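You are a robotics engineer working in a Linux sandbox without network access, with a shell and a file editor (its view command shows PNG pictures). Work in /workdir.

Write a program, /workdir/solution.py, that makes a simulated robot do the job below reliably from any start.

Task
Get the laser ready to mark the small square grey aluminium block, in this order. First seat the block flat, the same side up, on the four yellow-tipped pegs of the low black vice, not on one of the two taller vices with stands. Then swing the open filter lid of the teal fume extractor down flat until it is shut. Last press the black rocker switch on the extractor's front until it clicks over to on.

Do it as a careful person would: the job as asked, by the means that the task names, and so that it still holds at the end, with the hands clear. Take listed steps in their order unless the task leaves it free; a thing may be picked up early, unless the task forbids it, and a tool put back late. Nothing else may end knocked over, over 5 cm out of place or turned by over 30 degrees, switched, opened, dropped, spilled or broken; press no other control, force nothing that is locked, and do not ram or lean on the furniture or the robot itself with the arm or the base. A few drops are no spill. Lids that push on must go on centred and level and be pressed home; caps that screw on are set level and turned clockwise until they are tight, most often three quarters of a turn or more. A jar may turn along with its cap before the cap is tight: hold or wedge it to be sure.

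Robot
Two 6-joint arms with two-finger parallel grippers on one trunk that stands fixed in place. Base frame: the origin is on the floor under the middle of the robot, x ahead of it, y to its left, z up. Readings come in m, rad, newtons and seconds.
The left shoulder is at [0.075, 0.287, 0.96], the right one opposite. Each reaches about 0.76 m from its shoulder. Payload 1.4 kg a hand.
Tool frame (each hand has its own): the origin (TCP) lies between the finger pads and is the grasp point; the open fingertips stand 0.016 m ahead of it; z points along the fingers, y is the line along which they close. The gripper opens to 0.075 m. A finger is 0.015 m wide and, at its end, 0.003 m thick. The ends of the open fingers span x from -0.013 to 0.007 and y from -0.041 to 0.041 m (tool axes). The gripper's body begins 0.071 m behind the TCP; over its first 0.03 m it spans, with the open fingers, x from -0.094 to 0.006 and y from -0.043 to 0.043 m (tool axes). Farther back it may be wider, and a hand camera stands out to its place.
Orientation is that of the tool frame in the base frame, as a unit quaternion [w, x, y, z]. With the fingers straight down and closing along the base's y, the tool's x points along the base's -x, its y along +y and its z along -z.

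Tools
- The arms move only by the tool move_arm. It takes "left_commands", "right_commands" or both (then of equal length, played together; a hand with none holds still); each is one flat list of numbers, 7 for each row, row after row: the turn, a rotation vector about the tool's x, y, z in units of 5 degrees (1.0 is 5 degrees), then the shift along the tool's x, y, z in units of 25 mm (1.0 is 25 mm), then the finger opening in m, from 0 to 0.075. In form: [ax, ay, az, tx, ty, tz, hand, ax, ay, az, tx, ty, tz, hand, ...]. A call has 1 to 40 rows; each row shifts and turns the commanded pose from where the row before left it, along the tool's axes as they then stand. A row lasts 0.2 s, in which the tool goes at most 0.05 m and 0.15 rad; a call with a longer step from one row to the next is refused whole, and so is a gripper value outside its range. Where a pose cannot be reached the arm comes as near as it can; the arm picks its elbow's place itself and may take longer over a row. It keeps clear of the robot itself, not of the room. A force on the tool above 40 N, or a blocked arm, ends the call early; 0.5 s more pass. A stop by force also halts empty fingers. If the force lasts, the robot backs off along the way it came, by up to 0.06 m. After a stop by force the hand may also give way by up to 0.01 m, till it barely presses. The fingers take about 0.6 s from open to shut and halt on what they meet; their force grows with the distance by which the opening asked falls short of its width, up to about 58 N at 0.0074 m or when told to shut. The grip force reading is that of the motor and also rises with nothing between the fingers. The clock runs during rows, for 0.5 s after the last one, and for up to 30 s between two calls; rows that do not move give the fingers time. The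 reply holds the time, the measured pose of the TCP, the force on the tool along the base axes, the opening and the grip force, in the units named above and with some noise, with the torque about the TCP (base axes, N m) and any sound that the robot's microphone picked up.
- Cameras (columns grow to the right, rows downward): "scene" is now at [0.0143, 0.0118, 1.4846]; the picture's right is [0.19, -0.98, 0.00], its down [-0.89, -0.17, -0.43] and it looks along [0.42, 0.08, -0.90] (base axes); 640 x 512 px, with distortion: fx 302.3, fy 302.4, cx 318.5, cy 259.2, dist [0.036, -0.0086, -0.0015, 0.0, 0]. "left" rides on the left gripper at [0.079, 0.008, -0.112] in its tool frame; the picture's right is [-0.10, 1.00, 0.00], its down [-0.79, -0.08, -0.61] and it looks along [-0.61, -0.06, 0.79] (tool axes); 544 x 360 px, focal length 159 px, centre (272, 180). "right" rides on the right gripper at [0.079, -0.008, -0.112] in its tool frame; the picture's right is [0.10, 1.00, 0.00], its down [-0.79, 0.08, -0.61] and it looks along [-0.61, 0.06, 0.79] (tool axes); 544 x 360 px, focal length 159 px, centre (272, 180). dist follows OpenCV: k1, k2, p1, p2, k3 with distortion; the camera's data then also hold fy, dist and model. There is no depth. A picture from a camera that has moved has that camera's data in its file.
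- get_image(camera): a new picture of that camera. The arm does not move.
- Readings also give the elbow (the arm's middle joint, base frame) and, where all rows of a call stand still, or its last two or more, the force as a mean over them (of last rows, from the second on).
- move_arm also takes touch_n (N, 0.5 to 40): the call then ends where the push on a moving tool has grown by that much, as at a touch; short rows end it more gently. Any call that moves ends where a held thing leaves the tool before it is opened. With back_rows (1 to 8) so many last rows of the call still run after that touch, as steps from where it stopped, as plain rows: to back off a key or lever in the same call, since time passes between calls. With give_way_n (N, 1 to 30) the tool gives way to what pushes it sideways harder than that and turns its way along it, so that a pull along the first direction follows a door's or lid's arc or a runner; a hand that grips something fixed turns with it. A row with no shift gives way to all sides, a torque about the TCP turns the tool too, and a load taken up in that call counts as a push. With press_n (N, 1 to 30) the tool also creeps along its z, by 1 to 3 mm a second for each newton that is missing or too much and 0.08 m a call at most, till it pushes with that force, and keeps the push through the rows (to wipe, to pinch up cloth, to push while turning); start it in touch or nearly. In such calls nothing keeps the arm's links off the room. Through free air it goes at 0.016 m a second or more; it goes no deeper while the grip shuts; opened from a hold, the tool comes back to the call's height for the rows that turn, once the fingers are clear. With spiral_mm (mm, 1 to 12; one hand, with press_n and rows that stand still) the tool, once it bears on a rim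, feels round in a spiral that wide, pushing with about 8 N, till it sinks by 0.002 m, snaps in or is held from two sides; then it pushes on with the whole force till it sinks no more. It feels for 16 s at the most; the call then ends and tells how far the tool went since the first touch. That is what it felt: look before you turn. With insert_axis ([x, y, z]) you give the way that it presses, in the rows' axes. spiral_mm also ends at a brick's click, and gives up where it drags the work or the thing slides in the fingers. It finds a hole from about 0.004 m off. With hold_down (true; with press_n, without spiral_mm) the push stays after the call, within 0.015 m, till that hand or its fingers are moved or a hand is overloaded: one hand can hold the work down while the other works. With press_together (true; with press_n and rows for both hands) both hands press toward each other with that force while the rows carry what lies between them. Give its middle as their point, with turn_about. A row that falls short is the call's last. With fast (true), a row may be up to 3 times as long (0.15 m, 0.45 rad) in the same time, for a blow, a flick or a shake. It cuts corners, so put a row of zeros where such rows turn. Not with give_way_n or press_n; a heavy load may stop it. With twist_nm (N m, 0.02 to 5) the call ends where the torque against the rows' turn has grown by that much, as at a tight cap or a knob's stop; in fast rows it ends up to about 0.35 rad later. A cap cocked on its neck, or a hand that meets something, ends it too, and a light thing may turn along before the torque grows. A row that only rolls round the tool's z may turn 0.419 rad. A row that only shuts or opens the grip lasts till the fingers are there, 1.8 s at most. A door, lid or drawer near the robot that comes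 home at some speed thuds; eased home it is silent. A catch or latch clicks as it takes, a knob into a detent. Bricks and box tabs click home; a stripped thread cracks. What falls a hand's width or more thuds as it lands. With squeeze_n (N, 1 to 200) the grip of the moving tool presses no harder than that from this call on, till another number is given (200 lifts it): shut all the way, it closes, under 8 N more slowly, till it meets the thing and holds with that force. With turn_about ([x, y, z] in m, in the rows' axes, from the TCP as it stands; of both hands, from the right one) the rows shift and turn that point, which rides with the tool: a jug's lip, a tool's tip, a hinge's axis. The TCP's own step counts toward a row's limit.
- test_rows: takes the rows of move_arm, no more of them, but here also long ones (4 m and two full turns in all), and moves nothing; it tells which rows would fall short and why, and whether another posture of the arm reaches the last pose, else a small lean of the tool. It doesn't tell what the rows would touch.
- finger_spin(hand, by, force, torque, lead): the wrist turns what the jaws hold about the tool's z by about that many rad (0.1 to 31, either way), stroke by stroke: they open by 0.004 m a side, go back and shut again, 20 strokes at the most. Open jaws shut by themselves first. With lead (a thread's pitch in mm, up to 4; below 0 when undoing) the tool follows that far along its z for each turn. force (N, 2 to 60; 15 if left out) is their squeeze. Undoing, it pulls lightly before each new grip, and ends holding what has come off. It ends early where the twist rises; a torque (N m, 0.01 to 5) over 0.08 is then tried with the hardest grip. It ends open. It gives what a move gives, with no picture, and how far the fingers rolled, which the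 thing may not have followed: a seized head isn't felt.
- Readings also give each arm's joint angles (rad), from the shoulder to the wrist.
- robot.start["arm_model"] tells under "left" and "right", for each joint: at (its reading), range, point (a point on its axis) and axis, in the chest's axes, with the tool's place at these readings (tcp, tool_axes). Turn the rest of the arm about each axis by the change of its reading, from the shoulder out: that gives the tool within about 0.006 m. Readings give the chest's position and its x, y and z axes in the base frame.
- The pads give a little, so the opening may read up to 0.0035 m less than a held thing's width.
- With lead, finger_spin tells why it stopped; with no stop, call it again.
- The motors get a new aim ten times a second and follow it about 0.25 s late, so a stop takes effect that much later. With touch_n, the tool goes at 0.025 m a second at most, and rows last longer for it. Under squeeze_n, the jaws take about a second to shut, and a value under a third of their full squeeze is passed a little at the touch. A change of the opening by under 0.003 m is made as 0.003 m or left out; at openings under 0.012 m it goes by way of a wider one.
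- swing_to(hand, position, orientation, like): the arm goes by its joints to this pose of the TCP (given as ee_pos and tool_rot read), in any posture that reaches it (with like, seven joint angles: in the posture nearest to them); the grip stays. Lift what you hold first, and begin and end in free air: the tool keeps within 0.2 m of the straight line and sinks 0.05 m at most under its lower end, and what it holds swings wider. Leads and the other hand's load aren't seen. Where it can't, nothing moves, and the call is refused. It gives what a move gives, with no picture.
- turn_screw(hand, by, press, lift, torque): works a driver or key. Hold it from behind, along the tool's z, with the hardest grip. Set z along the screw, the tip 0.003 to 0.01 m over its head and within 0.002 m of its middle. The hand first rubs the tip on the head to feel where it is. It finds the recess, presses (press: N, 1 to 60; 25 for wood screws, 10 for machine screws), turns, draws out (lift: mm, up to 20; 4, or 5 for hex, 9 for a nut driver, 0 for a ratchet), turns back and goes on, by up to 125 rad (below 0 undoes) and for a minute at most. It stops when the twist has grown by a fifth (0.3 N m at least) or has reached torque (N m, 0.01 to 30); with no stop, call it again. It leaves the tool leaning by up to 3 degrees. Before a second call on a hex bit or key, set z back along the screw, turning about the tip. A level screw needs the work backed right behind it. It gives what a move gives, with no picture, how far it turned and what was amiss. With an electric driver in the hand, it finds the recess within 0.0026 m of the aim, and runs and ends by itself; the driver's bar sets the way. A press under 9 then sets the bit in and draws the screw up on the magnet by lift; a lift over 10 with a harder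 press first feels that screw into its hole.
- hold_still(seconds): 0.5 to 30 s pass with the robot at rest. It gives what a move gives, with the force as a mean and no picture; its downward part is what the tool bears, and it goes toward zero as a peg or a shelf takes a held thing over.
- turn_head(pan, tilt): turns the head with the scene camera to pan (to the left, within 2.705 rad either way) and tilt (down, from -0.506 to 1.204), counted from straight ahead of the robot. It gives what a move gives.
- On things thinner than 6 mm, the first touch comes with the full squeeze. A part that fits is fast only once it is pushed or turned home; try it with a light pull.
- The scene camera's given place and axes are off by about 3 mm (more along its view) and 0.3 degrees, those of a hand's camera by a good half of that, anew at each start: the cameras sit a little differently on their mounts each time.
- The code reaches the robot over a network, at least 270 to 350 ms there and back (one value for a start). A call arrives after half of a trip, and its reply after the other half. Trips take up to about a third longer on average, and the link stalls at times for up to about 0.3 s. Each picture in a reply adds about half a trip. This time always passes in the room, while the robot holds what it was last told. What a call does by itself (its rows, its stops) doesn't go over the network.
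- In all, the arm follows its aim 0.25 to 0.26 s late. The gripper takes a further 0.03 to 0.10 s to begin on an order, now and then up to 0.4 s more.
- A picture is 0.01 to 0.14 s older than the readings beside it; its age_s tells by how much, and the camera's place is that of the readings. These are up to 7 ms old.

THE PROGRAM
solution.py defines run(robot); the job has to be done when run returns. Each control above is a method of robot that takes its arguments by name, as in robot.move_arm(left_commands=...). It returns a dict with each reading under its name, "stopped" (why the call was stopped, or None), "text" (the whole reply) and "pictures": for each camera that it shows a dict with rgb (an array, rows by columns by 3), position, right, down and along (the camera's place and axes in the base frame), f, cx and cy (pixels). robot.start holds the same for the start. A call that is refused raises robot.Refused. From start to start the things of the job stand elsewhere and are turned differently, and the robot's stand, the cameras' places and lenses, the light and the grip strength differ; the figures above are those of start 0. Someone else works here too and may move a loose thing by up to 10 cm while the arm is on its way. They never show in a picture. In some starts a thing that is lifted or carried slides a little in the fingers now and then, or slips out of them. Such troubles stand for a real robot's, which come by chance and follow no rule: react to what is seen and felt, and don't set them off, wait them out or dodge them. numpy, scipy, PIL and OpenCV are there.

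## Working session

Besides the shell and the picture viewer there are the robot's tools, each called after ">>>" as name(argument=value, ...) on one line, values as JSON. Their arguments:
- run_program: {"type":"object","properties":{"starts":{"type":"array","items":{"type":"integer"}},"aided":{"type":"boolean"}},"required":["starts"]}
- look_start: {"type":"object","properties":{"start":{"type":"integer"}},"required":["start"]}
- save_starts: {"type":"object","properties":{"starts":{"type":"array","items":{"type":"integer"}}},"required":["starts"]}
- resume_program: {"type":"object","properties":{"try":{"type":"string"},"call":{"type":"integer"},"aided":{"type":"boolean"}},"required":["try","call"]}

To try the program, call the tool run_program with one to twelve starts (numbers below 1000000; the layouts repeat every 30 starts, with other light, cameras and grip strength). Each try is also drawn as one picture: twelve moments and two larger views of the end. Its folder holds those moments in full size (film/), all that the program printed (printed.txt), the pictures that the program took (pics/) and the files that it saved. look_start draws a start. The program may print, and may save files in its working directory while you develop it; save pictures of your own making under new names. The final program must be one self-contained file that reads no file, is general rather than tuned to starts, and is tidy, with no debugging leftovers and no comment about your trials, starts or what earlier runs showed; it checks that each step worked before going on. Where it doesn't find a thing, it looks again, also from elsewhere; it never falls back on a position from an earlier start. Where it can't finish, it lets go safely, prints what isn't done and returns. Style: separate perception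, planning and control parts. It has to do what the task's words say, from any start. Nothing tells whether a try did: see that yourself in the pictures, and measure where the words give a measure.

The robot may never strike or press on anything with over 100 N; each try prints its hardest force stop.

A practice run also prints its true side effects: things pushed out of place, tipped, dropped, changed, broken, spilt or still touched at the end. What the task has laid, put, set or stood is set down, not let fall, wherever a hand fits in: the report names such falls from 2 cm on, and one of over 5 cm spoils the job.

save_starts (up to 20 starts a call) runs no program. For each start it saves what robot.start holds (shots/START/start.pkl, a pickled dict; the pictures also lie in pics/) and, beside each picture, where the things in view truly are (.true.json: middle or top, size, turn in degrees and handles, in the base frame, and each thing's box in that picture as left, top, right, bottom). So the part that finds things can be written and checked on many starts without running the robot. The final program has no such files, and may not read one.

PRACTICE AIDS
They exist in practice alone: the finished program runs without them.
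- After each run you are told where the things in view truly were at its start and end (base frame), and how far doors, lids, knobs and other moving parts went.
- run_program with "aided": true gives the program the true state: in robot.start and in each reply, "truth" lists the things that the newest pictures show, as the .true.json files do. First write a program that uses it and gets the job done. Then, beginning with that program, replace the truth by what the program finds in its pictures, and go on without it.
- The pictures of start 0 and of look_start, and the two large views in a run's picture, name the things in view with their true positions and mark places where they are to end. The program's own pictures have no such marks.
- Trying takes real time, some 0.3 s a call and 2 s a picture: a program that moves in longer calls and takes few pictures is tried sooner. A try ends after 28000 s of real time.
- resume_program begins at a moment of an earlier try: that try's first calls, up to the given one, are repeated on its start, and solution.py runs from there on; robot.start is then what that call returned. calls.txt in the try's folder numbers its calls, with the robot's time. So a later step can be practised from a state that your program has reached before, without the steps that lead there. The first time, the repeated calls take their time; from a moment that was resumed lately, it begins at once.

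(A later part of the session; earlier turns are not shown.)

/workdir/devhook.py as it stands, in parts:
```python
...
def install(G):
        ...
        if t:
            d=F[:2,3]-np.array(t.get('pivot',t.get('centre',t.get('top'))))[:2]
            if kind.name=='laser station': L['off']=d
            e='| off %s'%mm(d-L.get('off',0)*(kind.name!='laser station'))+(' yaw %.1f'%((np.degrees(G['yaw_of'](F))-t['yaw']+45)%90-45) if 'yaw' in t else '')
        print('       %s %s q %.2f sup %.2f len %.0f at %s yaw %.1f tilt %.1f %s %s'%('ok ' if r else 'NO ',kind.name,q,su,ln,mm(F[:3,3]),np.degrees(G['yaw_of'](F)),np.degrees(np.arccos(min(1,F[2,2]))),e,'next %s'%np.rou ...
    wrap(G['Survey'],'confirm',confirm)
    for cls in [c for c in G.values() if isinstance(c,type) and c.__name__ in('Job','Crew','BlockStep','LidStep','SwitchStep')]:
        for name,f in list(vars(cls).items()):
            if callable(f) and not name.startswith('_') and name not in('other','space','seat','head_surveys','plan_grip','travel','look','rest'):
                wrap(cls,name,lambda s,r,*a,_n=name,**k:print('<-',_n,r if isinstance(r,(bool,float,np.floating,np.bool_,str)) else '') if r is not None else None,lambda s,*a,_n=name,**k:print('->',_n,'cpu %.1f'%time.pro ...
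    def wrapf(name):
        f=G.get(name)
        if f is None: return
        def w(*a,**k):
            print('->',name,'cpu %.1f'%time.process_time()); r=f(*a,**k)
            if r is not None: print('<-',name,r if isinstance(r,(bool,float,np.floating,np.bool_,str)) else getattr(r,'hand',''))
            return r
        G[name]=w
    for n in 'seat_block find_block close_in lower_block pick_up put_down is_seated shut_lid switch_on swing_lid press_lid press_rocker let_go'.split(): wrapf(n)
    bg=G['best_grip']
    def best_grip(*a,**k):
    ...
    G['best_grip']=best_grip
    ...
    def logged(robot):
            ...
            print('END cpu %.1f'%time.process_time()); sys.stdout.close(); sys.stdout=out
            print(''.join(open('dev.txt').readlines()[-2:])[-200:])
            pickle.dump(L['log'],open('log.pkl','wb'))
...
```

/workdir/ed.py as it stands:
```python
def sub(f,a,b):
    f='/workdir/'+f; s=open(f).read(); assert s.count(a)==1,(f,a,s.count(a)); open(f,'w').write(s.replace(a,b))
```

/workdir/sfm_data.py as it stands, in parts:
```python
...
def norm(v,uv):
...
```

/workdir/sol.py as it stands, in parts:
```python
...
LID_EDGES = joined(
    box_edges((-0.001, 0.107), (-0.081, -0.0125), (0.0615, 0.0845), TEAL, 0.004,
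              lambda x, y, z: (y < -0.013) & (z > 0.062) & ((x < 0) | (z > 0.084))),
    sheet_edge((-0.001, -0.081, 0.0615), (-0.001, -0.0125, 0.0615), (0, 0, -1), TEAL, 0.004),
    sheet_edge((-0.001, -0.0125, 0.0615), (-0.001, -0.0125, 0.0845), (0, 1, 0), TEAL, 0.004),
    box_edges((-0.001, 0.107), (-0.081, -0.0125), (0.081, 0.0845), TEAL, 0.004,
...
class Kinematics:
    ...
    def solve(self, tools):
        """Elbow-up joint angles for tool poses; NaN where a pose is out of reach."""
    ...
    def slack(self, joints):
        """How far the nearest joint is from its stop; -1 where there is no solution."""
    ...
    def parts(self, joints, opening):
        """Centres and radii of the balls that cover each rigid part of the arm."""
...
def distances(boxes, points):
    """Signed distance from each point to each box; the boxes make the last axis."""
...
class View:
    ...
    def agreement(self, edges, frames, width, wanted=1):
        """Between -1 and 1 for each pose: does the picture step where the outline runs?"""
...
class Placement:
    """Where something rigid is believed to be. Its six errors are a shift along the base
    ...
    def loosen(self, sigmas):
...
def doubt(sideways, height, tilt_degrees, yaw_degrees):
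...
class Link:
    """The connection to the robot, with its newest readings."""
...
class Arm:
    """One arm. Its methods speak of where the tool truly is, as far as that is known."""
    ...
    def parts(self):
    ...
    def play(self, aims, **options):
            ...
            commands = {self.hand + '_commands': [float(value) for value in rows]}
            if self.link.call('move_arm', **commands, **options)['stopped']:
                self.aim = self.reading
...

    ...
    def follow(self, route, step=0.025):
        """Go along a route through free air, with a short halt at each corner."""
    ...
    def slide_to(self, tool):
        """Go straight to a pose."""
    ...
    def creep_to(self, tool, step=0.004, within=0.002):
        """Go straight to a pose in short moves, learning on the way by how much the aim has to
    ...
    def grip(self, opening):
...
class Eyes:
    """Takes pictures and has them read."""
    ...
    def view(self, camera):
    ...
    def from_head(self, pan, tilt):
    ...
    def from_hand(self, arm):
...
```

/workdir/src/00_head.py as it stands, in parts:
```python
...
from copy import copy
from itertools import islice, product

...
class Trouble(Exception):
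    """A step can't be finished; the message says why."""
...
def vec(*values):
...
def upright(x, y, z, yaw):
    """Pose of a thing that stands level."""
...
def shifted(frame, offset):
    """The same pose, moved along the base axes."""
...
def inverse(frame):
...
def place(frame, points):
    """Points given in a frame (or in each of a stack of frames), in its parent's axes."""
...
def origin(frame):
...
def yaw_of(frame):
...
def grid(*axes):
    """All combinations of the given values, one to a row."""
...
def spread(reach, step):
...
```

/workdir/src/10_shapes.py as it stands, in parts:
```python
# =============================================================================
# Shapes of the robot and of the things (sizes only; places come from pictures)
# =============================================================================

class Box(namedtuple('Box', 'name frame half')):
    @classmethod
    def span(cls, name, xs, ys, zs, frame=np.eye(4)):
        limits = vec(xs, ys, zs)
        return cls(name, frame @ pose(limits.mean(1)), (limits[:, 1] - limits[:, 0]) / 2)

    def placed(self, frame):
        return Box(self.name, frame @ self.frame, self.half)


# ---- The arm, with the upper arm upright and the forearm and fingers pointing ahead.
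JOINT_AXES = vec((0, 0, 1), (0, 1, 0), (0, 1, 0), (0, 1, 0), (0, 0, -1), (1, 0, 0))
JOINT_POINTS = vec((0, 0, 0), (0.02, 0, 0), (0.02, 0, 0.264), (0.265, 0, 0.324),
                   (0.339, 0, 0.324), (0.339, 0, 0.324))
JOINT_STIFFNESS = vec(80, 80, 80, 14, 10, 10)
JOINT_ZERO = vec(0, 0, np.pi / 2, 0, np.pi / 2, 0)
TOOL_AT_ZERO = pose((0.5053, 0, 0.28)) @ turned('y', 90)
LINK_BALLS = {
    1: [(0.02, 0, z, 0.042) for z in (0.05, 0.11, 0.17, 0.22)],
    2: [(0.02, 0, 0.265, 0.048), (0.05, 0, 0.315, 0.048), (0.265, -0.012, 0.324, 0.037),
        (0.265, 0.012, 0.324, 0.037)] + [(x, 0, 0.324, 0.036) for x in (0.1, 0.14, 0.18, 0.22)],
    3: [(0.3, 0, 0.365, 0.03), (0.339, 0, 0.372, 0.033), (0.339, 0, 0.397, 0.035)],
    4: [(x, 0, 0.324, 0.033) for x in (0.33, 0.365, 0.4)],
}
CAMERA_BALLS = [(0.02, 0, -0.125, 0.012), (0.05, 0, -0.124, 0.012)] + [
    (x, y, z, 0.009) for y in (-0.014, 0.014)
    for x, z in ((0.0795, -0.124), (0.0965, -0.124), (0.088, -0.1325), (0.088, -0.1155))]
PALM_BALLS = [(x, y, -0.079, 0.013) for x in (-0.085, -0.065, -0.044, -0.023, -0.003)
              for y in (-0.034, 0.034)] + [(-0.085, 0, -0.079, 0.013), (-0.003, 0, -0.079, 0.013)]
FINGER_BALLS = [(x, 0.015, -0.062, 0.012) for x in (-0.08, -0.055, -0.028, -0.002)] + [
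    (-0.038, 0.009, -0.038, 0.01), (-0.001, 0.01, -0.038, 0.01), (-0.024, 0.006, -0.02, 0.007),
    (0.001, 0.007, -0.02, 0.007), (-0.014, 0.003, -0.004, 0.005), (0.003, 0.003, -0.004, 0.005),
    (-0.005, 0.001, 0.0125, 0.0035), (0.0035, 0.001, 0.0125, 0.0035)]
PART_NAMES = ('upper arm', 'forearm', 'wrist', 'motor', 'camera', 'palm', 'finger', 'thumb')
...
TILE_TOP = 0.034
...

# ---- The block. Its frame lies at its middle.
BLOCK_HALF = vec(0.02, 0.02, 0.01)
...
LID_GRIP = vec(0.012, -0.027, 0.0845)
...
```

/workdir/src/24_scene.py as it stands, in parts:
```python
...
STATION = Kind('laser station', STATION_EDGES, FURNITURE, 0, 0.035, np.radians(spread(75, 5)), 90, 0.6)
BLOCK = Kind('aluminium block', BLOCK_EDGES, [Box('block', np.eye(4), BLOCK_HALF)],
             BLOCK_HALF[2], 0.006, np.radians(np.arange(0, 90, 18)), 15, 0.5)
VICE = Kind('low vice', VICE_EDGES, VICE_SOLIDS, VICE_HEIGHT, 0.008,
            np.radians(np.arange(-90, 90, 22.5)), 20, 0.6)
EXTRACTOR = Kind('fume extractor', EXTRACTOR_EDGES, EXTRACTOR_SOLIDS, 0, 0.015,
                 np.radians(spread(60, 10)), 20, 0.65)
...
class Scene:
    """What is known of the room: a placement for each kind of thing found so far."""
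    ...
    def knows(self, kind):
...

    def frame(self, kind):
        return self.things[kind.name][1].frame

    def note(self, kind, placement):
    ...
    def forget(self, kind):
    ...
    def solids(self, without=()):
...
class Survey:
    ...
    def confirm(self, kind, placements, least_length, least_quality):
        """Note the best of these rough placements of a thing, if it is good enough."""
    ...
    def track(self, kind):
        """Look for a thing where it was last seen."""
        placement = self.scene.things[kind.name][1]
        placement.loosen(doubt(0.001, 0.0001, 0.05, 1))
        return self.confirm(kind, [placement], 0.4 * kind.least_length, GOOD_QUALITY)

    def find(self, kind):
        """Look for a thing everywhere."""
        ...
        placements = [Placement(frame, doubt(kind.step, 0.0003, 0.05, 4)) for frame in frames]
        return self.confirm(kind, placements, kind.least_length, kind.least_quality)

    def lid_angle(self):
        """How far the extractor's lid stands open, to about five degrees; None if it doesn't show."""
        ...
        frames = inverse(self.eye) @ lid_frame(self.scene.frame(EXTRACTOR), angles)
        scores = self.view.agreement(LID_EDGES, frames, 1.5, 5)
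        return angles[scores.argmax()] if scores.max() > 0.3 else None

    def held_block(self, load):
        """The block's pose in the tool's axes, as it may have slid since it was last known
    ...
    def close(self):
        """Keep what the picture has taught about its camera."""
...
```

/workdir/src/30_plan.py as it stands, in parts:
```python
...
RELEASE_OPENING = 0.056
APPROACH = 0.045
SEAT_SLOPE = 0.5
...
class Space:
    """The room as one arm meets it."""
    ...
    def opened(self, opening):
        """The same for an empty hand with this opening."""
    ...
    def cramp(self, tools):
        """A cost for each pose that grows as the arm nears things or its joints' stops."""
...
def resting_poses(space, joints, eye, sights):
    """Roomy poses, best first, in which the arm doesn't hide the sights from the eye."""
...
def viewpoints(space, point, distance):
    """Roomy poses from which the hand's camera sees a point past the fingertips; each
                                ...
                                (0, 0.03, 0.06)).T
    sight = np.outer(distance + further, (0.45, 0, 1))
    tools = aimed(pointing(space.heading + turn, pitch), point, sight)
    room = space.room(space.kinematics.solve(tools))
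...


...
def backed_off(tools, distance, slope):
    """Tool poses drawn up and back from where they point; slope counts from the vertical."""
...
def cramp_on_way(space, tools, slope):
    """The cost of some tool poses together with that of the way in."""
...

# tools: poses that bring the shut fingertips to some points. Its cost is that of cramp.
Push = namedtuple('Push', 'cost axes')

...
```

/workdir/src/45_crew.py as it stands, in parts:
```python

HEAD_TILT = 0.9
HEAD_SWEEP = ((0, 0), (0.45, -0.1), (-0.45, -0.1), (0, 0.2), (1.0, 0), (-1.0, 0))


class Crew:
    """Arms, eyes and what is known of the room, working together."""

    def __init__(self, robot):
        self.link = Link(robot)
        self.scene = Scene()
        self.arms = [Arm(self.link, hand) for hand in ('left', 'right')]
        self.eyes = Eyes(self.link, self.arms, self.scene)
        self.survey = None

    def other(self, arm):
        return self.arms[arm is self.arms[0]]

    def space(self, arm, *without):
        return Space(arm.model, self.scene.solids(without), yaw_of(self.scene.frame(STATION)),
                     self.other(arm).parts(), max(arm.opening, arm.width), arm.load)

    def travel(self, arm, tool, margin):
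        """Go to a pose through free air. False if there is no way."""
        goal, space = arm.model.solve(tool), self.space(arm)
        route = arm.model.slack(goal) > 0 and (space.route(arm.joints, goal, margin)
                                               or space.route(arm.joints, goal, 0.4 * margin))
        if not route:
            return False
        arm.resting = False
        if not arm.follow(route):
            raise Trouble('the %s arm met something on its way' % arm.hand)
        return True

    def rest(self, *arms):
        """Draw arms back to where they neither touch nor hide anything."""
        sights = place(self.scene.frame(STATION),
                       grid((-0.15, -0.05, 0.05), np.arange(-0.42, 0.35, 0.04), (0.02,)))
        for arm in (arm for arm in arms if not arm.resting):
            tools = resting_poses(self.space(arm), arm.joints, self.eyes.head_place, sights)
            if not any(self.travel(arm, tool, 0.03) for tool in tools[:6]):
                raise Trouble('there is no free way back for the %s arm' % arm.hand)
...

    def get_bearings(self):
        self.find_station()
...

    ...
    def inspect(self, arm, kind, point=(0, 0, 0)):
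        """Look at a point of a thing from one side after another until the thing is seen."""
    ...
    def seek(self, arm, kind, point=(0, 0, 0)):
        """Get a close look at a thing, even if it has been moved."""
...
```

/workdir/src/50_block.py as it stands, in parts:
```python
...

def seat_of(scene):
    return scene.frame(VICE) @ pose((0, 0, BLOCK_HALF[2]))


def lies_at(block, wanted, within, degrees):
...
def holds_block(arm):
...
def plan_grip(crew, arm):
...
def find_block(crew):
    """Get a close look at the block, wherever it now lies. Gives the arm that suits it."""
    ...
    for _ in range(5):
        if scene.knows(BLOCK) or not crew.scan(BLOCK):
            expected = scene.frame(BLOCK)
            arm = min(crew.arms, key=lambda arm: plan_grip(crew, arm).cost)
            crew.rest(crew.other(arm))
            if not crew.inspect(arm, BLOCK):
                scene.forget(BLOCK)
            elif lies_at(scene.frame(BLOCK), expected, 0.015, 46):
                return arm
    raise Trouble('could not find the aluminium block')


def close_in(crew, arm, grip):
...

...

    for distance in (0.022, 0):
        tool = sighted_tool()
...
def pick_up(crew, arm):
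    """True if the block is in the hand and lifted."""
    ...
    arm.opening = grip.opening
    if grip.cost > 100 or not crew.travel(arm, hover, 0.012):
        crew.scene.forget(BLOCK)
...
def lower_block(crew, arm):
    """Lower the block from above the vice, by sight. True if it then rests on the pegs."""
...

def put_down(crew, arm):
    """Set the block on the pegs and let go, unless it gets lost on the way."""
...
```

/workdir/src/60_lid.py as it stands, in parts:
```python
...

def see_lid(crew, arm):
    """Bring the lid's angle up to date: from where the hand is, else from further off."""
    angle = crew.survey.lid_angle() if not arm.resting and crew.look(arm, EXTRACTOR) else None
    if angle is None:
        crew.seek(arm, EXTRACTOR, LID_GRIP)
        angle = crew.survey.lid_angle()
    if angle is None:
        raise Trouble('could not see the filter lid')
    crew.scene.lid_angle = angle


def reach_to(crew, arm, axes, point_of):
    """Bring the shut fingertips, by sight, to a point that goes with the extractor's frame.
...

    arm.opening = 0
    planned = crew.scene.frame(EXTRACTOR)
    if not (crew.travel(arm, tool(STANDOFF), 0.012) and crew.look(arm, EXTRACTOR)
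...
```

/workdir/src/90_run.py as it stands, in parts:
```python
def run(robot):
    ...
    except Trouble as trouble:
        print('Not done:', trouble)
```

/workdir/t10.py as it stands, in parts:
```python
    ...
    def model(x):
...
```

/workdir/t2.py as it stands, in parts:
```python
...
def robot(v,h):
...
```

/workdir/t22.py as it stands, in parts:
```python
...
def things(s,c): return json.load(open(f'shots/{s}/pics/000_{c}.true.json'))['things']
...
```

```bash
cd /workdir; python - <<'E'
from ed import sub
sub('src/10_shapes.py','''# ---- The block.''','''UNSEEN = Box.span('what may stand on the desk', (-0.17, 0.5), (-0.9, 1.5), (0, 0.2))

# ---- The block.''')
sub('src/10_shapes.py''',''']

UNSEEN''',''']
UNSEEN''')
sub('src/30_plan.py','''    sight = np.outer(distance + further, (0.45, 0, 1))
''','''    sight = vec(0.057, 0, 0) + np.outer(distance + further, (-0.19, 0, 1))
''')
sub('src/30_plan.py','''# tools: poses that bring the shut fingertips to some points. Its cost is that of cramp.
''','')
sub('src/24_scene.py','''        scores = self.view.agreement(LID_EDGES, frames, 1.5, 5)
''','''        scores = np.mean([self.view.agreement(LID_EDGES, frames, width, 5) for width in (1.5, 3)], 0)
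''')
open('src/45_crew.py','w').write('''

HEAD_TILT = 0.9
HEAD_SWEEP = ((0, 0), (0.45, -0.1), (-0.45, -0.1), (0, 0.2), (1.0, 0), (-1.0, 0))
HAND_SWEEP = ((0.03, -0.3, 0.03), (-0.05, 0.25, 0.03), (-0.05, 0, 0.03))


class Crew:
    """Arms, eyes and what is known of the room, working together."""

    def __init__(self, robot):
        self.link = Link(robot)
        self.scene = Scene()
        self.arms = [Arm(self.link, hand) for hand in ('left', 'right')]
        self.eyes = Eyes(self.link, self.arms, self.scene)

    def other(self, arm):
        return self.arms[arm is self.arms[0]]

    def space(self, arm, *without):
        station, boxes = self.scene.frame(STATION), self.scene.solids(without)
        if not (self.scene.knows(EXTRACTOR) and self.scene.knows(VICE)):
            boxes.append(UNSEEN.placed(station))
        return Space(arm.model, boxes, yaw_of(station), self.other(arm).parts(),
                     max(arm.opening, arm.width), arm.load)

    def travel(self, arm, tool, margin):
        """Go to a pose through free air. False if there is no way."""
        goal, space = arm.model.solve(tool), self.space(arm)
        route = arm.model.slack(goal) > 0 and (space.route(arm.joints, goal, margin)
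                                               or space.route(arm.joints, goal, 0.4 * margin))
        if not route:
            return False
        arm.resting = False
        if not arm.follow(route):
            raise Trouble('the %s arm met something on its way' % arm.hand)
        return True

    def rest(self, *arms):
        """Draw arms back to where they neither touch nor hide anything."""
        sights = place(self.scene.frame(STATION),
                       grid((-0.15, -0.05, 0.05), np.arange(-0.42, 0.35, 0.04), (0.02,)))
        for arm in (arm for arm in arms if not arm.resting):
            tools = resting_poses(self.space(arm), arm.joints, self.eyes.head_place, sights)
            if not any(self.travel(arm, tool, 0.03) for tool in tools[:6]):
                raise Trouble('there is no free way back for the %s arm' % arm.hand)
            arm.resting = True

    def vantages(self, arm, point, distance, count):
        """Take the hand to one view of a point after another."""
        self.rest(self.other(arm))
        tools = islice(viewpoints(self.space(arm), point, distance), count)
        return (tool for tool in tools if self.travel(arm, tool, 0.025))

    def head_surveys(self):
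        """Readings of the head's picture: toward the station first, then all round."""
        pan = self.link.readings['head pan, tilt'][0]
        if self.eyes.station_pan is not None:
            pan = self.eyes.station_pan
        for more_pan, more_tilt in HEAD_SWEEP:
            yield self.eyes.from_head(pan + more_pan, HEAD_TILT + more_tilt)

    def desk_surveys(self):
        """Readings of pictures of the desk: from the head first, then from the hands."""
        self.rest(*self.arms)
        yield from islice(self.head_surveys(), 4)
        for point in place(self.scene.frame(STATION), HAND_SWEEP):
            arm = min(self.arms, key=lambda arm: np.linalg.norm(origin(arm.model.mount) - point))
            for _ in self.vantages(arm, point, 0.22, 2):
                yield self.eyes.from_hand(arm)

    def find_station(self):
        self.scene.forget(STATION)
        if not any(survey.find(STATION) for survey in self.head_surveys()):
            raise Trouble('the laser station is nowhere to be seen')
        frame = self.scene.frame(STATION)
        self.scene.note(STATION, Placement(frame, doubt(1e-4, 1e-4, 0.01, 0.01)))
        self.eyes.station_pan = np.arctan2(frame[1, 3] - 0.1, frame[0, 3])

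    def scan(self, *kinds):
        """Search the whole desk for these things."""
        for survey in self.desk_surveys():
            kinds = [kind for kind in kinds if not (survey.oriented and survey.find(kind))]
            survey.close()
            if not kinds:
                return
        raise Trouble('could not find the ' + kinds[0].name)

    def get_bearings(self):
        self.find_station()
        self.rest(*self.arms)
        self.find_station()
        self.scan(EXTRACTOR, VICE)

    def look(self, arm, *kinds):
        """Take a picture with the hand. Gives its reading if it shows all of these things."""
        survey = self.eyes.from_hand(arm)
        found = all([survey.track(kind) or survey.oriented and survey.find(kind) for kind in kinds])
        if arm.load is not None:
            arm.load = survey.held_block(arm.load)
        survey.close()
        return survey if found else None

    def close_looks(self, arm, kind, point=(0, 0, 0)):
        """Readings that show a point of a thing, from one side after another."""
        vantages = self.vantages(arm, place(self.scene.frame(kind), point), 0.11, 3)
        return filter(None, (self.look(arm, kind) for _ in vantages))

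    def sightings(self, arm, kind, point):
        """The same; but if the thing has been moved, it is searched for."""
        yield from self.close_looks(arm, kind, point)
        self.scan(kind)
        yield from self.close_looks(arm, kind, point)
''')
sub('src/24_scene.py','''        return self.confirm(kind, placements, kind.least_length, kind.least_quality)
''','''        found = self.confirm(kind, placements, kind.least_length, kind.least_quality)
        if found:
            self.scene.placement(kind).loosen(doubt(0.003, 0, 0, 2))
        return found
''')
sub('src/24_scene.py','''    def frame(self, kind):
        return self.things[kind.name][1].frame
''','''    def placement(self, kind):
        return self.things[kind.name][1]

    def frame(self, kind):
        return self.placement(kind).frame
''')
sub('src/24_scene.py','placement = self.scene.things[kind.name][1]\n','placement = self.scene.placement(kind)\n')
sub('src/50_block.py','''        if scene.knows(BLOCK) or not crew.scan(BLOCK):
            expected = scene.frame(BLOCK)
            arm = min(crew.arms, key=lambda arm: plan_grip(crew, arm).cost)
            crew.rest(crew.other(arm))
            if not crew.inspect(arm, BLOCK):
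                scene.forget(BLOCK)
            elif lies_at(scene.frame(BLOCK), expected, 0.015, 46):
                return arm
    raise Trouble('could not find the aluminium block')
''','''        if not scene.knows(BLOCK):
            crew.scan(BLOCK)
        expected = scene.frame(BLOCK)
        arm = min(crew.arms, key=lambda arm: plan_grip(crew, arm).cost)
        if not any(crew.close_looks(arm, BLOCK)):
            scene.forget(BLOCK)
        elif lies_at(scene.frame(BLOCK), expected, 0.015, 46):
            return arm
    raise Trouble('could not get a close look at the aluminium block')
''')
s=open('src/50_block.py').read()
i=s.index('def put_down')
s=s[:i]+'''def hover_over(crew, arm, spots):
    """Carry the block to just above the roomiest of these poses for it. False if there is no way."""
    tools = (spots[:, None] @ upright(0, 0, 0, np.arange(4) * np.pi / 2)).reshape(-1, 4, 4) @ inverse(arm.load)
    costs = cramp_on_way(crew.space(arm).opened(RELEASE_OPENING), tools, SEAT_SLOPE)
    return costs.min() < MOST_CRAMP and crew.travel(arm, shifted(tools[costs.argmin()], (0, 0, HOVER)), 0.012)


def release(crew, arm):
    crew.scene.note(BLOCK, Placement(arm.tool @ arm.load, doubt(0.002, 0.002, 2, 2)))
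    arm.grip(RELEASE_OPENING)
    arm.load = None
    arm.slide_to(backed_off(arm.tool, APPROACH, SEAT_SLOPE))


def set_aside(crew, arm):
    """Set the block down on a free part of the white tile."""
    x, y = grid((-0.12, -0.08, -0.04), spread(0.07, 0.035)).T
    spots = crew.scene.frame(STATION) @ upright(x, y, TILE_TOP + BLOCK_HALF[2], 0)
    if not hover_over(crew, arm, spots[distances(crew.scene.solids(['tile', 'plate', 'desk']), origin(spots)).min(-1) > 0.04]):
        raise Trouble('there is no free place to set the block down')
    crew.look(arm)
    arm.creep_to(shifted(arm.tool, (0, 0, origin(spots)[0, 2] - origin(arm.tool @ arm.load)[2] - 0.002)))
    release(crew, arm)


def put_down(crew, arm):
    """Set the block on the pegs and let go. If that can't be done, set it aside for a new grip."""
    for attempt in range(4):
        if not holds_block(arm):
            arm.load, arm.opening = None, RELEASE_OPENING
            return
        if attempt == 2:
            crew.scan(VICE)
        if attempt < 3 and hover_over(crew, arm, seat_of(crew.scene)[None]) and lower_block(crew, arm):
            return release(crew, arm)
    set_aside(crew, arm)


def seat_block(crew):
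    for _ in range(8):
        arm = find_block(crew)
        if lies_at(crew.scene.frame(BLOCK), seat_of(crew.scene), 0.004, 8):
            return
        if pick_up(crew, arm):
            put_down(crew, arm)
    raise Trouble('the block could not be seated')


def check_block(crew):
    """See that the block hasn't left its seat meanwhile."""
    crew.rest(*crew.arms)
    if not any(survey.oriented and survey.track(BLOCK) for survey in islice(crew.head_surveys(), 3)):
        seat_block(crew)
'''
s=s.replace('grip.cost > 100','grip.cost > MOST_CRAMP').replace('''def seat_of(scene):''','''HOVER = 0.022
MOST_CRAMP = 100


def seat_of(scene):''').replace('for distance in (0.022, 0):','for distance in (HOVER, 0):')
open('src/50_block.py','w').write(s)
s=open('src/60_lid.py').read()
i=s.index('def see_lid'); j=s.index('def reach_to')
s=s[:i]+'''def see_lid(crew, arm):
    """Bring the lid's angle up to date: from where the hand is, else from further off."""
    here = None if arm.resting else crew.look(arm, EXTRACTOR)
    for survey in chain(filter(None, [here]), crew.sightings(arm, EXTRACTOR, LID_GRIP)):
        angle = survey.lid_angle()
        if angle is not None:
            crew.scene.lid_angle = angle
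            return
    raise Trouble('could not see the filter lid')


'''+s[j:]
s=s.replace('''    arm.opening = 0
    planned''','''    if arm.opening:
        arm.grip(0)
    planned''')
open('src/60_lid.py','w').write(s)
sub('src/00_head.py','import islice, product','import chain, islice, product')
sub('src/70_switch.py','''        crew.seek(arm, EXTRACTOR, LID_GRIP)
''','''        any(crew.sightings(arm, EXTRACTOR, LID_GRIP))
''')
open('src/90_run.py','w').write('''

# =============================================================================
# The job
# =============================================================================

STEPS = (('find the vice and the extractor', Crew.get_bearings),
         ('seat the block on the pegs', seat_block),
         ('shut the filter lid', shut_lid),
         ('switch the extractor on', switch_on),
         ('check that the block is still seated', check_block))


def let_go(crew):
    """Set down what a hand still holds, and draw both hands clear."""
    for arm in crew.arms:
        if arm.load is not None and holds_block(arm):
            set_aside(crew, arm)
    if crew.scene.knows(STATION):
        crew.rest(*crew.arms)


def run(robot):
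    crew = Crew(robot)
    for index, (_, step) in enumerate(STEPS):
        try:
            step(crew)
        except (Trouble, robot.Refused) as trouble:
            print('Stopped: %s. Not done: %s.' % (trouble, '; '.join(name for name, _ in STEPS[index:])))
            break
    else:
        print('The block is seated, the lid is shut and the extractor is on.')
    try:
        let_go(crew)
    except (Trouble, robot.Refused) as trouble:
        print('Not done: draw the hands back (%s).' % trouble)
''')
sub('devhook.py',"'head_surveys',","'head_surveys','vantages','desk_surveys','close_looks','sightings',")
sub('devhook.py',"press_rocker let_go'.split(): wrapf(n)","press_rocker let_go set_aside check_block'.split(): wrapf(n)\n    G['STEPS']=tuple((n,G.get(f.__name__,f)) for n,f in G['STEPS'])")
sub('devhook.py',"readlines()[-2:])[-200:])","readlines()[-1:])[-200:]); [print(l.strip()) for l in open('dev.txt') if l.startswith(('Stopped','Not done','The block'))]")
E
./mk.sh; cat > rep.py <<'E'
# rep.py RUN : short account of each try
import sys,glob,re
for d in sorted(glob.glob('/workdir/runs/%03d_*'%int(sys.argv[1])),key=lambda d:int(d.split('start')[1])):
    L=open(d+'/dev.txt').read().split('\n'); s=''
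    for l in L:
        if l.startswith('->'): s+=' '+l.split()[1]
        elif l.startswith('<-') and l.endswith('False'): s+='=F'
        elif ' NO ' in l: s+=' NO:'+l.split()[1][:4]
        elif '!!' in l: s+=' [%s]'%l.split('move_arm')[-1].replace('None ','').replace("['heard: ",'').replace("']",'').strip()[:150]
        elif 'route None' in l: s+=' ~'
        elif l.startswith(('Stopped','Not done','Traceback')): s+=' '+l
    print(d.split('/')[-1],s.replace('find_station find_station scan','').replace('get_bearings',''),L[-2]); print()
E
```

```text
(no output)
```

>>> run_program(starts=[0,28,14,24], aided=true)

```text
start 0: the program ran to its end; ended at 213 s after 130 calls; force stops 0; side effects: none; picture: runs/018_start0/film.png
truly, at the start (base frame, m): aluminium block middle [0.358, 0.334, 0.76], turned 75.0 degrees; flat peg vice pegs top [0.42, 0.224, 0.824], turned -90.0 degrees; extractor filter lid middle [0.57, -0.251, 0.854], turned to 80.0 degrees (shut 0.0, open 88.0); extractor switch middle [0.526, -0.163, 0.804], turned to -12.0 degrees (shut -12.0, open 12.0); lens cap middle [0.472, 0.129, 1.09], turned -90.0 degrees; flat peg vice screw middle [0.42, 0.177, 0.802], turned to 0.0 degrees (shut 0.0, open 360.0); key strap middle [0.494, -0.297, 1.098]; flat peg vice jaw middle [0.42, 0.204, 0.811], slid to -0.0 (shut -0.018, open 0.002); mouse menu button middle [0.433, -0.154, 0.775], slid to -0.0 (shut 0.0, open 0.001); mouse click button middle [0.436, -0.177, 0.775], slid to -0.0 (shut 0.0, open 0.001); flat peg vice middle [0.42, 0.222, 0.811], turned -90.0 degrees; laser key middle [0.472, -0.35, 1.113], turned to -0.0 degrees (shut 0.0, open 90.0); wireless mouse middle [0.453, -0.164, 0.767], turned -83.0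 degrees; wooden stick middle [0.439, -0.082, 0.753], turned -90.0 degrees; long hex key middle [0.454, -0.097, 0.752], turned -90.0 degrees; white backing tile middle [0.492, 0.156, 0.78], turned -90.0 degrees
truly, at the end (base frame, m): aluminium block middle [0.42, 0.222, 0.848], turned 1.0 degrees; flat peg vice pegs top [0.42, 0.224, 0.824], turned -90.0 degrees; extractor filter lid middle [0.575, -0.216, 0.831], turned to -0.0 degrees (shut 0.0, open 88.0); extractor switch middle [0.528, -0.161, 0.806], turned to 12.0 degrees (shut -12.0, open 12.0); tray side clamp middle [0.491, 0.309, 0.976], slid to 0.0 (shut 0.0, open 0.064); key strap middle [0.494, -0.297, 1.098]; laser key middle [0.472, -0.35, 1.113], turned to -0.0 degrees (shut 0.0, open 90.0); laptop tray middle [0.532, 0.512, 0.985], turned to -0.0 degrees (shut 0.0, open 40.0); emergency stop middle [0.469, -0.405, 1.116], slid to 0.0 (shut 0.0, open 0.007); mouse click button middle [0.436, -0.177, 0.775], slid to -0.0 (shut 0.0, open 0.001); lens locker door middle [0.456, 0.517, 0.827], turned to 0.0 degrees (shut 0.0, open 100.0); mouse menu button middle [0.433, -0.154, 0.775], slid to -0.0 (shut 0.0, open 0.001); white plastic block middle [0.381, 0.468, 0.757], turned -90.0 degrees; stop screw middle [0.388, 0.272, 0.779], turned -90.0 degrees; wireless mouse middle [0.453, -0.164, 0.767], turned -83.0 degrees; flat peg vice middle [0.42, 0.222, 0.811], turned -90.0 degrees
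truly, parts that move: extractor filter lid turns from 0 (shut) to 88 (open) degrees: 80 at the start, -0 to 80 on the way, -0 at the end; extractor switch turns from -12 (shut) to 12 (open) degrees: -12 at the start, -12 to 12 on the way, 12 at the end; flat peg vice screw turns from 0 (shut) to 360 (open) degrees: 0 at the start, 0 to 0 on the way, -0 at the end; flat peg vice jaw slides from -18 (shut) to 2 (open) mm: -0 at the start, -0 to -0 on the way, 0 at the end; mouse menu button slides from 0 (shut) to 1 (open) mm: -0 at the start, -0 to -0 on the way, -0 at the end; mouse click button slides from 0 (shut) to 1 (open) mm: -0 at the start, -0 to -0 on the way, -0 at the end; laser key turns from 0 (shut) to 90 (open) degrees: -0 at the start, -0 to -0 on the way, -0 at the end; tray side clamp slides from 0 (shut) to 64 (open) mm: 0 at the start, 0 to 0 on the way, 0 at the end
END cpu 24.2

The block is seated, the lid is shut and the extractor is on.

start 28: the program ran to its end; ended at 254 s after 157 calls; force stops 0; side effects: none; picture: runs/018_start28/film.png
truly, at the start (base frame, m): aluminium block middle [0.579, -0.183, 0.76], turned -52.0 degrees; flat peg vice pegs top [0.455, -0.209, 0.824], turned -135.0 degrees; extractor filter lid middle [0.225, -0.651, 0.854], turned to 80.0 degrees (shut 0.0, open 88.0); extractor switch middle [0.257, -0.557, 0.804], turned to -12.0 degrees (shut -12.0, open 12.0); stop screw middle [0.247, -0.335, 0.779], turned -135.0 degrees; stop screw middle [0.265, -0.354, 0.779], turned -135.0 degrees; stop screw middle [0.283, -0.372, 0.779], turned -135.0 degrees; flat peg vice screw middle [0.422, -0.243, 0.802], turned to 0.0 degrees (shut 0.0, open 360.0); flat peg vice jaw middle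 [0.441, -0.223, 0.811], slid to -0.0 (shut -0.018, open 0.002); wooden stick middle [0.253, -0.439, 0.753], turned -135.0 degrees; long hex key middle [0.252, -0.46, 0.752], turned -135.0 degrees; flat peg vice middle [0.454, -0.211, 0.811], turned -135.0 degrees; mouse menu button middle [0.198, -0.486, 0.775], slid to -0.0 (shut 0.0, open 0.001); pale blue plastic mat middle [0.424, -0.299, 0.751], turned -135.0 degrees; mouse wheel middle [0.186, -0.492, 0.772], turned to -0.0 degrees (shut 0.0, open 360.0); white backing tile middle [0.458, -0.308, 0.78], turned -135.0 degrees
truly, at the end (base frame, m): aluminium block middle [0.582, -0.184, 0.76], turned -51.0 degrees; flat peg vice pegs top [0.455, -0.209, 0.824], turned -135.0 degrees; extractor filter lid middle [0.225, -0.651, 0.854], turned to 80.0 degrees (shut 0.0, open 88.0); extractor switch middle [0.257, -0.557, 0.804], turned to -12.0 degrees (shut -12.0, open 12.0); lens cap middle [0.425, -0.313, 1.09], turned -135.0 degrees; extractor hose middle [0.329, -0.619, 0.902], turned to 0.0 degrees (shut -25.0, open 22.0); key strap middle [0.14, -0.629, 1.098]; laser head middle [0.566, -0.454, 1.165], slid to -0.0 (shut -0.1, open 0.12); stop screw middle [0.283, -0.372, 0.779], turned -135.0 degrees; stop screw middle [0.265, -0.354, 0.779], turned -135.0 degrees; spare key middle [0.155, -0.666, 1.174], turned -135.0 degrees; stop screw middle [0.247, -0.335, 0.779], turned -135.0 degrees; mouse menu button middle [0.198, -0.486, 0.775], slid to -0.0 (shut 0.0, open 0.001); laser key middle [0.086, -0.652, 1.113], turned to -0.0 degrees (shut 0.0, open 90.0); wooden stick middle [0.253, -0.439, 0.753], turned -135.0 degrees; long hex key middle [0.252, -0.46, 0.752], turned -135.0 degrees
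truly, parts that move: extractor filter lid turns from 0 (shut) to 88 (open) degrees: 80 at the start, 80 to 80 on the way, 80 at the end; extractor switch turns from -12 (shut) to 12 (open) degrees: -12 at the start, -12 to -12 on the way, -12 at the end; flat peg vice screw turns from 0 (shut) to 360 (open) degrees: 0 at the start, 0 to 0 on the way, 0 at the end; flat peg vice jaw slides from -18 (shut) to 2 (open) mm: -0 at the start, -0 to -0 on the way, -0 at the end; mouse menu button slides from 0 (shut) to 1 (open) mm: -0 at the start, -0 to -0 on the way, -0 at the end; mouse wheel turns from 0 (shut) to 360 (open) degrees: -0 at the start, -0 to -0 on the way, -0 at the end; laser key turns from 0 (shut) to 90 (open) degrees: -0 at the start, -0 to -0 on the way, -0 at the end; extractor hose turns from -25 (shut) to 22 (open) degrees: 0 at the start, 0 to 0 on the way, 0 at the end
END cpu 42.0

Stopped: the block could not be seated. Not done: seat the block on the pegs; shut the filter lid; switch the extractor on; check that the block is still seated.

start 14: the program ran to its end; ended at 146 s after 110 calls; force stops 0; side effects: none; picture: runs/018_start14/film.png
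truly, at the start (base frame, m): aluminium block middle [0.653, -0.05, 0.76], turned 149.0 degrees; flat peg vice pegs top [0.491, -0.103, 0.824], turned -135.0 degrees; extractor filter lid middle [0.261, -0.545, 0.854], turned to 80.0 degrees (shut 0.0, open 88.0); extractor switch middle [0.292, -0.451, 0.804], turned to -12.0 degrees (shut -12.0, open 12.0); extractor hose middle [0.364, -0.513, 0.902], turned to 0.0 degrees (shut -25.0, open 22.0); mouse menu button middle [0.233, -0.38, 0.775], slid to -0.0 (shut 0.0, open 0.001); key strap middle [0.175, -0.523, 1.098]; mouse click button middle [0.219, -0.398, 0.775], slid to -0.0 (shut 0.0, open 0.001); mouse wheel middle [0.221, -0.386, 0.772], turned to -0.0 degrees (shut 0.0, open 360.0); wireless mouse middle [0.24, -0.401, 0.767], turned -128.0 degrees; long hex key middle [0.288, -0.354, 0.752], turned -135.0 degrees; wooden stick middle [0.288, -0.333, 0.753], turned -135.0 degrees; short hex key middle [0.293, -0.367, 0.752], turned -135.0 degrees; grey used filter middle [0.298, -0.527, 0.791], turned -140.0 degrees; lens cap middle [0.46, -0.207, 1.09], turned -135.0 degrees; fume extractor middle [0.357, -0.528, 0.792], turned -140.0 degrees
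truly, at the end (base frame, m): aluminium block middle [0.598, -0.026, 0.76], turned 147.0 degrees; flat peg vice pegs top [0.491, -0.103, 0.824], turned -135.0 degrees; extractor filter lid middle [0.261, -0.545, 0.854], turned to 80.0 degrees (shut 0.0, open 88.0); extractor switch middle [0.292, -0.451, 0.804], turned to -12.0 degrees (shut -12.0, open 12.0); extractor hose middle [0.364, -0.513, 0.902], turned to 0.0 degrees (shut -25.0, open 22.0); spare key middle [0.19, -0.56, 1.174], turned -135.0 degrees; lens cap middle [0.46, -0.207, 1.09], turned -135.0 degrees; mouse menu button middle [0.233, -0.38, 0.775], slid to -0.0 (shut 0.0, open 0.001); emergency stop middle [0.081, -0.583, 1.116], slid to 0.0 (shut 0.0, open 0.007); mouse click button middle [0.219, -0.398, 0.775], slid to -0.0 (shut 0.0, open 0.001); wireless mouse middle [0.24, -0.401, 0.767], turned -128.0 degrees; stop screw middle [0.319, -0.265, 0.779], turned -135.0 degrees; short hex key middle [0.293, -0.367, 0.752], turned -135.0 degrees; grey used filter middle [0.298, -0.527, 0.791], turned -140.0 degrees; long hex key middle [0.288, -0.354, 0.752], turned -135.0 degrees; stop screw middle [0.301, -0.247, 0.779], turned -135.0 degrees
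truly, parts that move: extractor filter lid turns from 0 (shut) to 88 (open) degrees: 80 at the start, 80 to 80 on the way, 80 at the end; extractor switch turns from -12 (shut) to 12 (open) degrees: -12 at the start, -12 to -12 on the way, -12 at the end; extractor hose turns from -25 (shut) to 22 (open) degrees: 0 at the start, 0 to 0 on the way, 0 at the end; mouse menu button slides from 0 (shut) to 1 (open) mm: -0 at the start, -0 to -0 on the way, -0 at the end; mouse click button slides from 0 (shut) to 1 (open) mm: -0 at the start, -0 to -0 on the way, -0 at the end; mouse wheel turns from 0 (shut) to 360 (open) degrees: -0 at the start, -0 to -0 on the way, -0 at the end; emergency stop slides from 0 (shut) to 7 (open) mm: 0 at the start, 0 to 0 on the way, 0 at the end; lens locker door turns from 0 (shut) to 100 (open) degrees: 0 at the start, 0 to 0 on the way, 0 at the end
END cpu 18.6

Stopped: the left arm met something on its way. Not done: seat the block on the pegs; shut the filter lid; switch the extractor on; check that the block is still seated.

start 24: the program ran to its end; ended at 223 s after 153 calls; force stops 0; side effects: none; picture: runs/018_start24/film.png
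truly, at the start (base frame, m): aluminium block middle [0.41, 0.334, 0.76], turned -84.0 degrees; flat peg vice pegs top [0.42, 0.224, 0.824], turned -90.0 degrees; extractor filter lid middle [0.57, -0.251, 0.854], turned to 80.0 degrees (shut 0.0, open 88.0); extractor switch middle [0.526, -0.163, 0.804], turned to -12.0 degrees (shut -12.0, open 12.0); key strap middle [0.494, -0.297, 1.098]; laser key middle [0.472, -0.35, 1.113], turned to -0.0 degrees (shut 0.0, open 90.0); mouse click button middle [0.436, -0.177, 0.775], slid to -0.0 (shut 0.0, open 0.001); lens cap middle [0.472, 0.129, 1.09], turned -90.0 degrees; mouse menu button middle [0.433, -0.154, 0.775], slid to -0.0 (shut 0.0, open 0.001); wireless mouse middle [0.453, -0.164, 0.767], turned -83.0 degrees; spare key middle [0.531, -0.312, 1.174], turned -91.0 degrees; flat peg vice screw middle [0.42, 0.177, 0.802], turned to 0.0 degrees (shut 0.0, open 360.0); flat peg vice jaw middle [0.42, 0.204, 0.811], slid to -0.0 (shut -0.018, open 0.002); stop screw middle [0.362, -0.013, 0.779], turned -90.0 degrees; long hex key middle [0.454, -0.097, 0.752], turned -90.0 degrees; wooden stick middle [0.439, -0.082, 0.753], turned -90.0 degrees
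truly, at the end (base frame, m): aluminium block middle [0.422, 0.223, 0.848], turned -90.0 degrees; flat peg vice pegs top [0.42, 0.224, 0.824], turned -90.0 degrees; extractor filter lid middle [0.573, -0.217, 0.831], turned to -0.0 degrees (shut 0.0, open 88.0); extractor switch middle [0.526, -0.163, 0.806], turned to 12.0 degrees (shut -12.0, open 12.0); key strap middle [0.494, -0.297, 1.098]; laser key middle [0.472, -0.35, 1.113], turned to -0.0 degrees (shut 0.0, open 90.0); emergency stop middle [0.469, -0.405, 1.116], slid to 0.0 (shut 0.0, open 0.007); mouse click button middle [0.436, -0.177, 0.775], slid to -0.0 (shut 0.0, open 0.001); tray side clamp middle [0.491, 0.309, 0.976], slid to 0.0 (shut 0.0, open 0.064); mouse menu button middle [0.433, -0.154, 0.775], slid to -0.0 (shut 0.0, open 0.001); wireless mouse middle [0.453, -0.164, 0.767], turned -83.0 degrees; white plastic block middle [0.381, 0.468, 0.757], turned -90.0 degrees; spare key middle [0.531, -0.312, 1.174], turned -91.0 degrees; lens locker door middle [0.456, 0.517, 0.827], turned to 0.0 degrees (shut 0.0, open 100.0); laptop tray middle [0.532, 0.512, 0.985], turned to -0.0 degrees (shut 0.0, open 40.0); laser source button middle [0.485, -0.464, 1.117], slid to -0.0 (shut 0.0, open 0.003)
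truly, parts that move: extractor filter lid turns from 0 (shut) to 88 (open) degrees: 80 at the start, -0 to 80 on the way, -0 at the end; extractor switch turns from -12 (shut) to 12 (open) degrees: -12 at the start, -12 to 12 on the way, 12 at the end; laser key turns from 0 (shut) to 90 (open) degrees: -0 at the start, -0 to -0 on the way, -0 at the end; mouse click button slides from 0 (shut) to 1 (open) mm: -0 at the start, -0 to -0 on the way, -0 at the end; mouse menu button slides from 0 (shut) to 1 (open) mm: -0 at the start, -0 to -0 on the way, -0 at the end; flat peg vice screw turns from 0 (shut) to 360 (open) degrees: 0 at the start, 0 to 0 on the way, -0 at the end; flat peg vice jaw slides from -18 (shut) to 2 (open) mm: -0 at the start, -0 to -0 on the way, 0 at the end; tray side clamp slides from 0 (shut) to 64 (open) mm: 0 at the start, 0 to 0 on the way, 0 at the end
END cpu 29.1

The block is seated, the lid is shut and the extractor is on.
```

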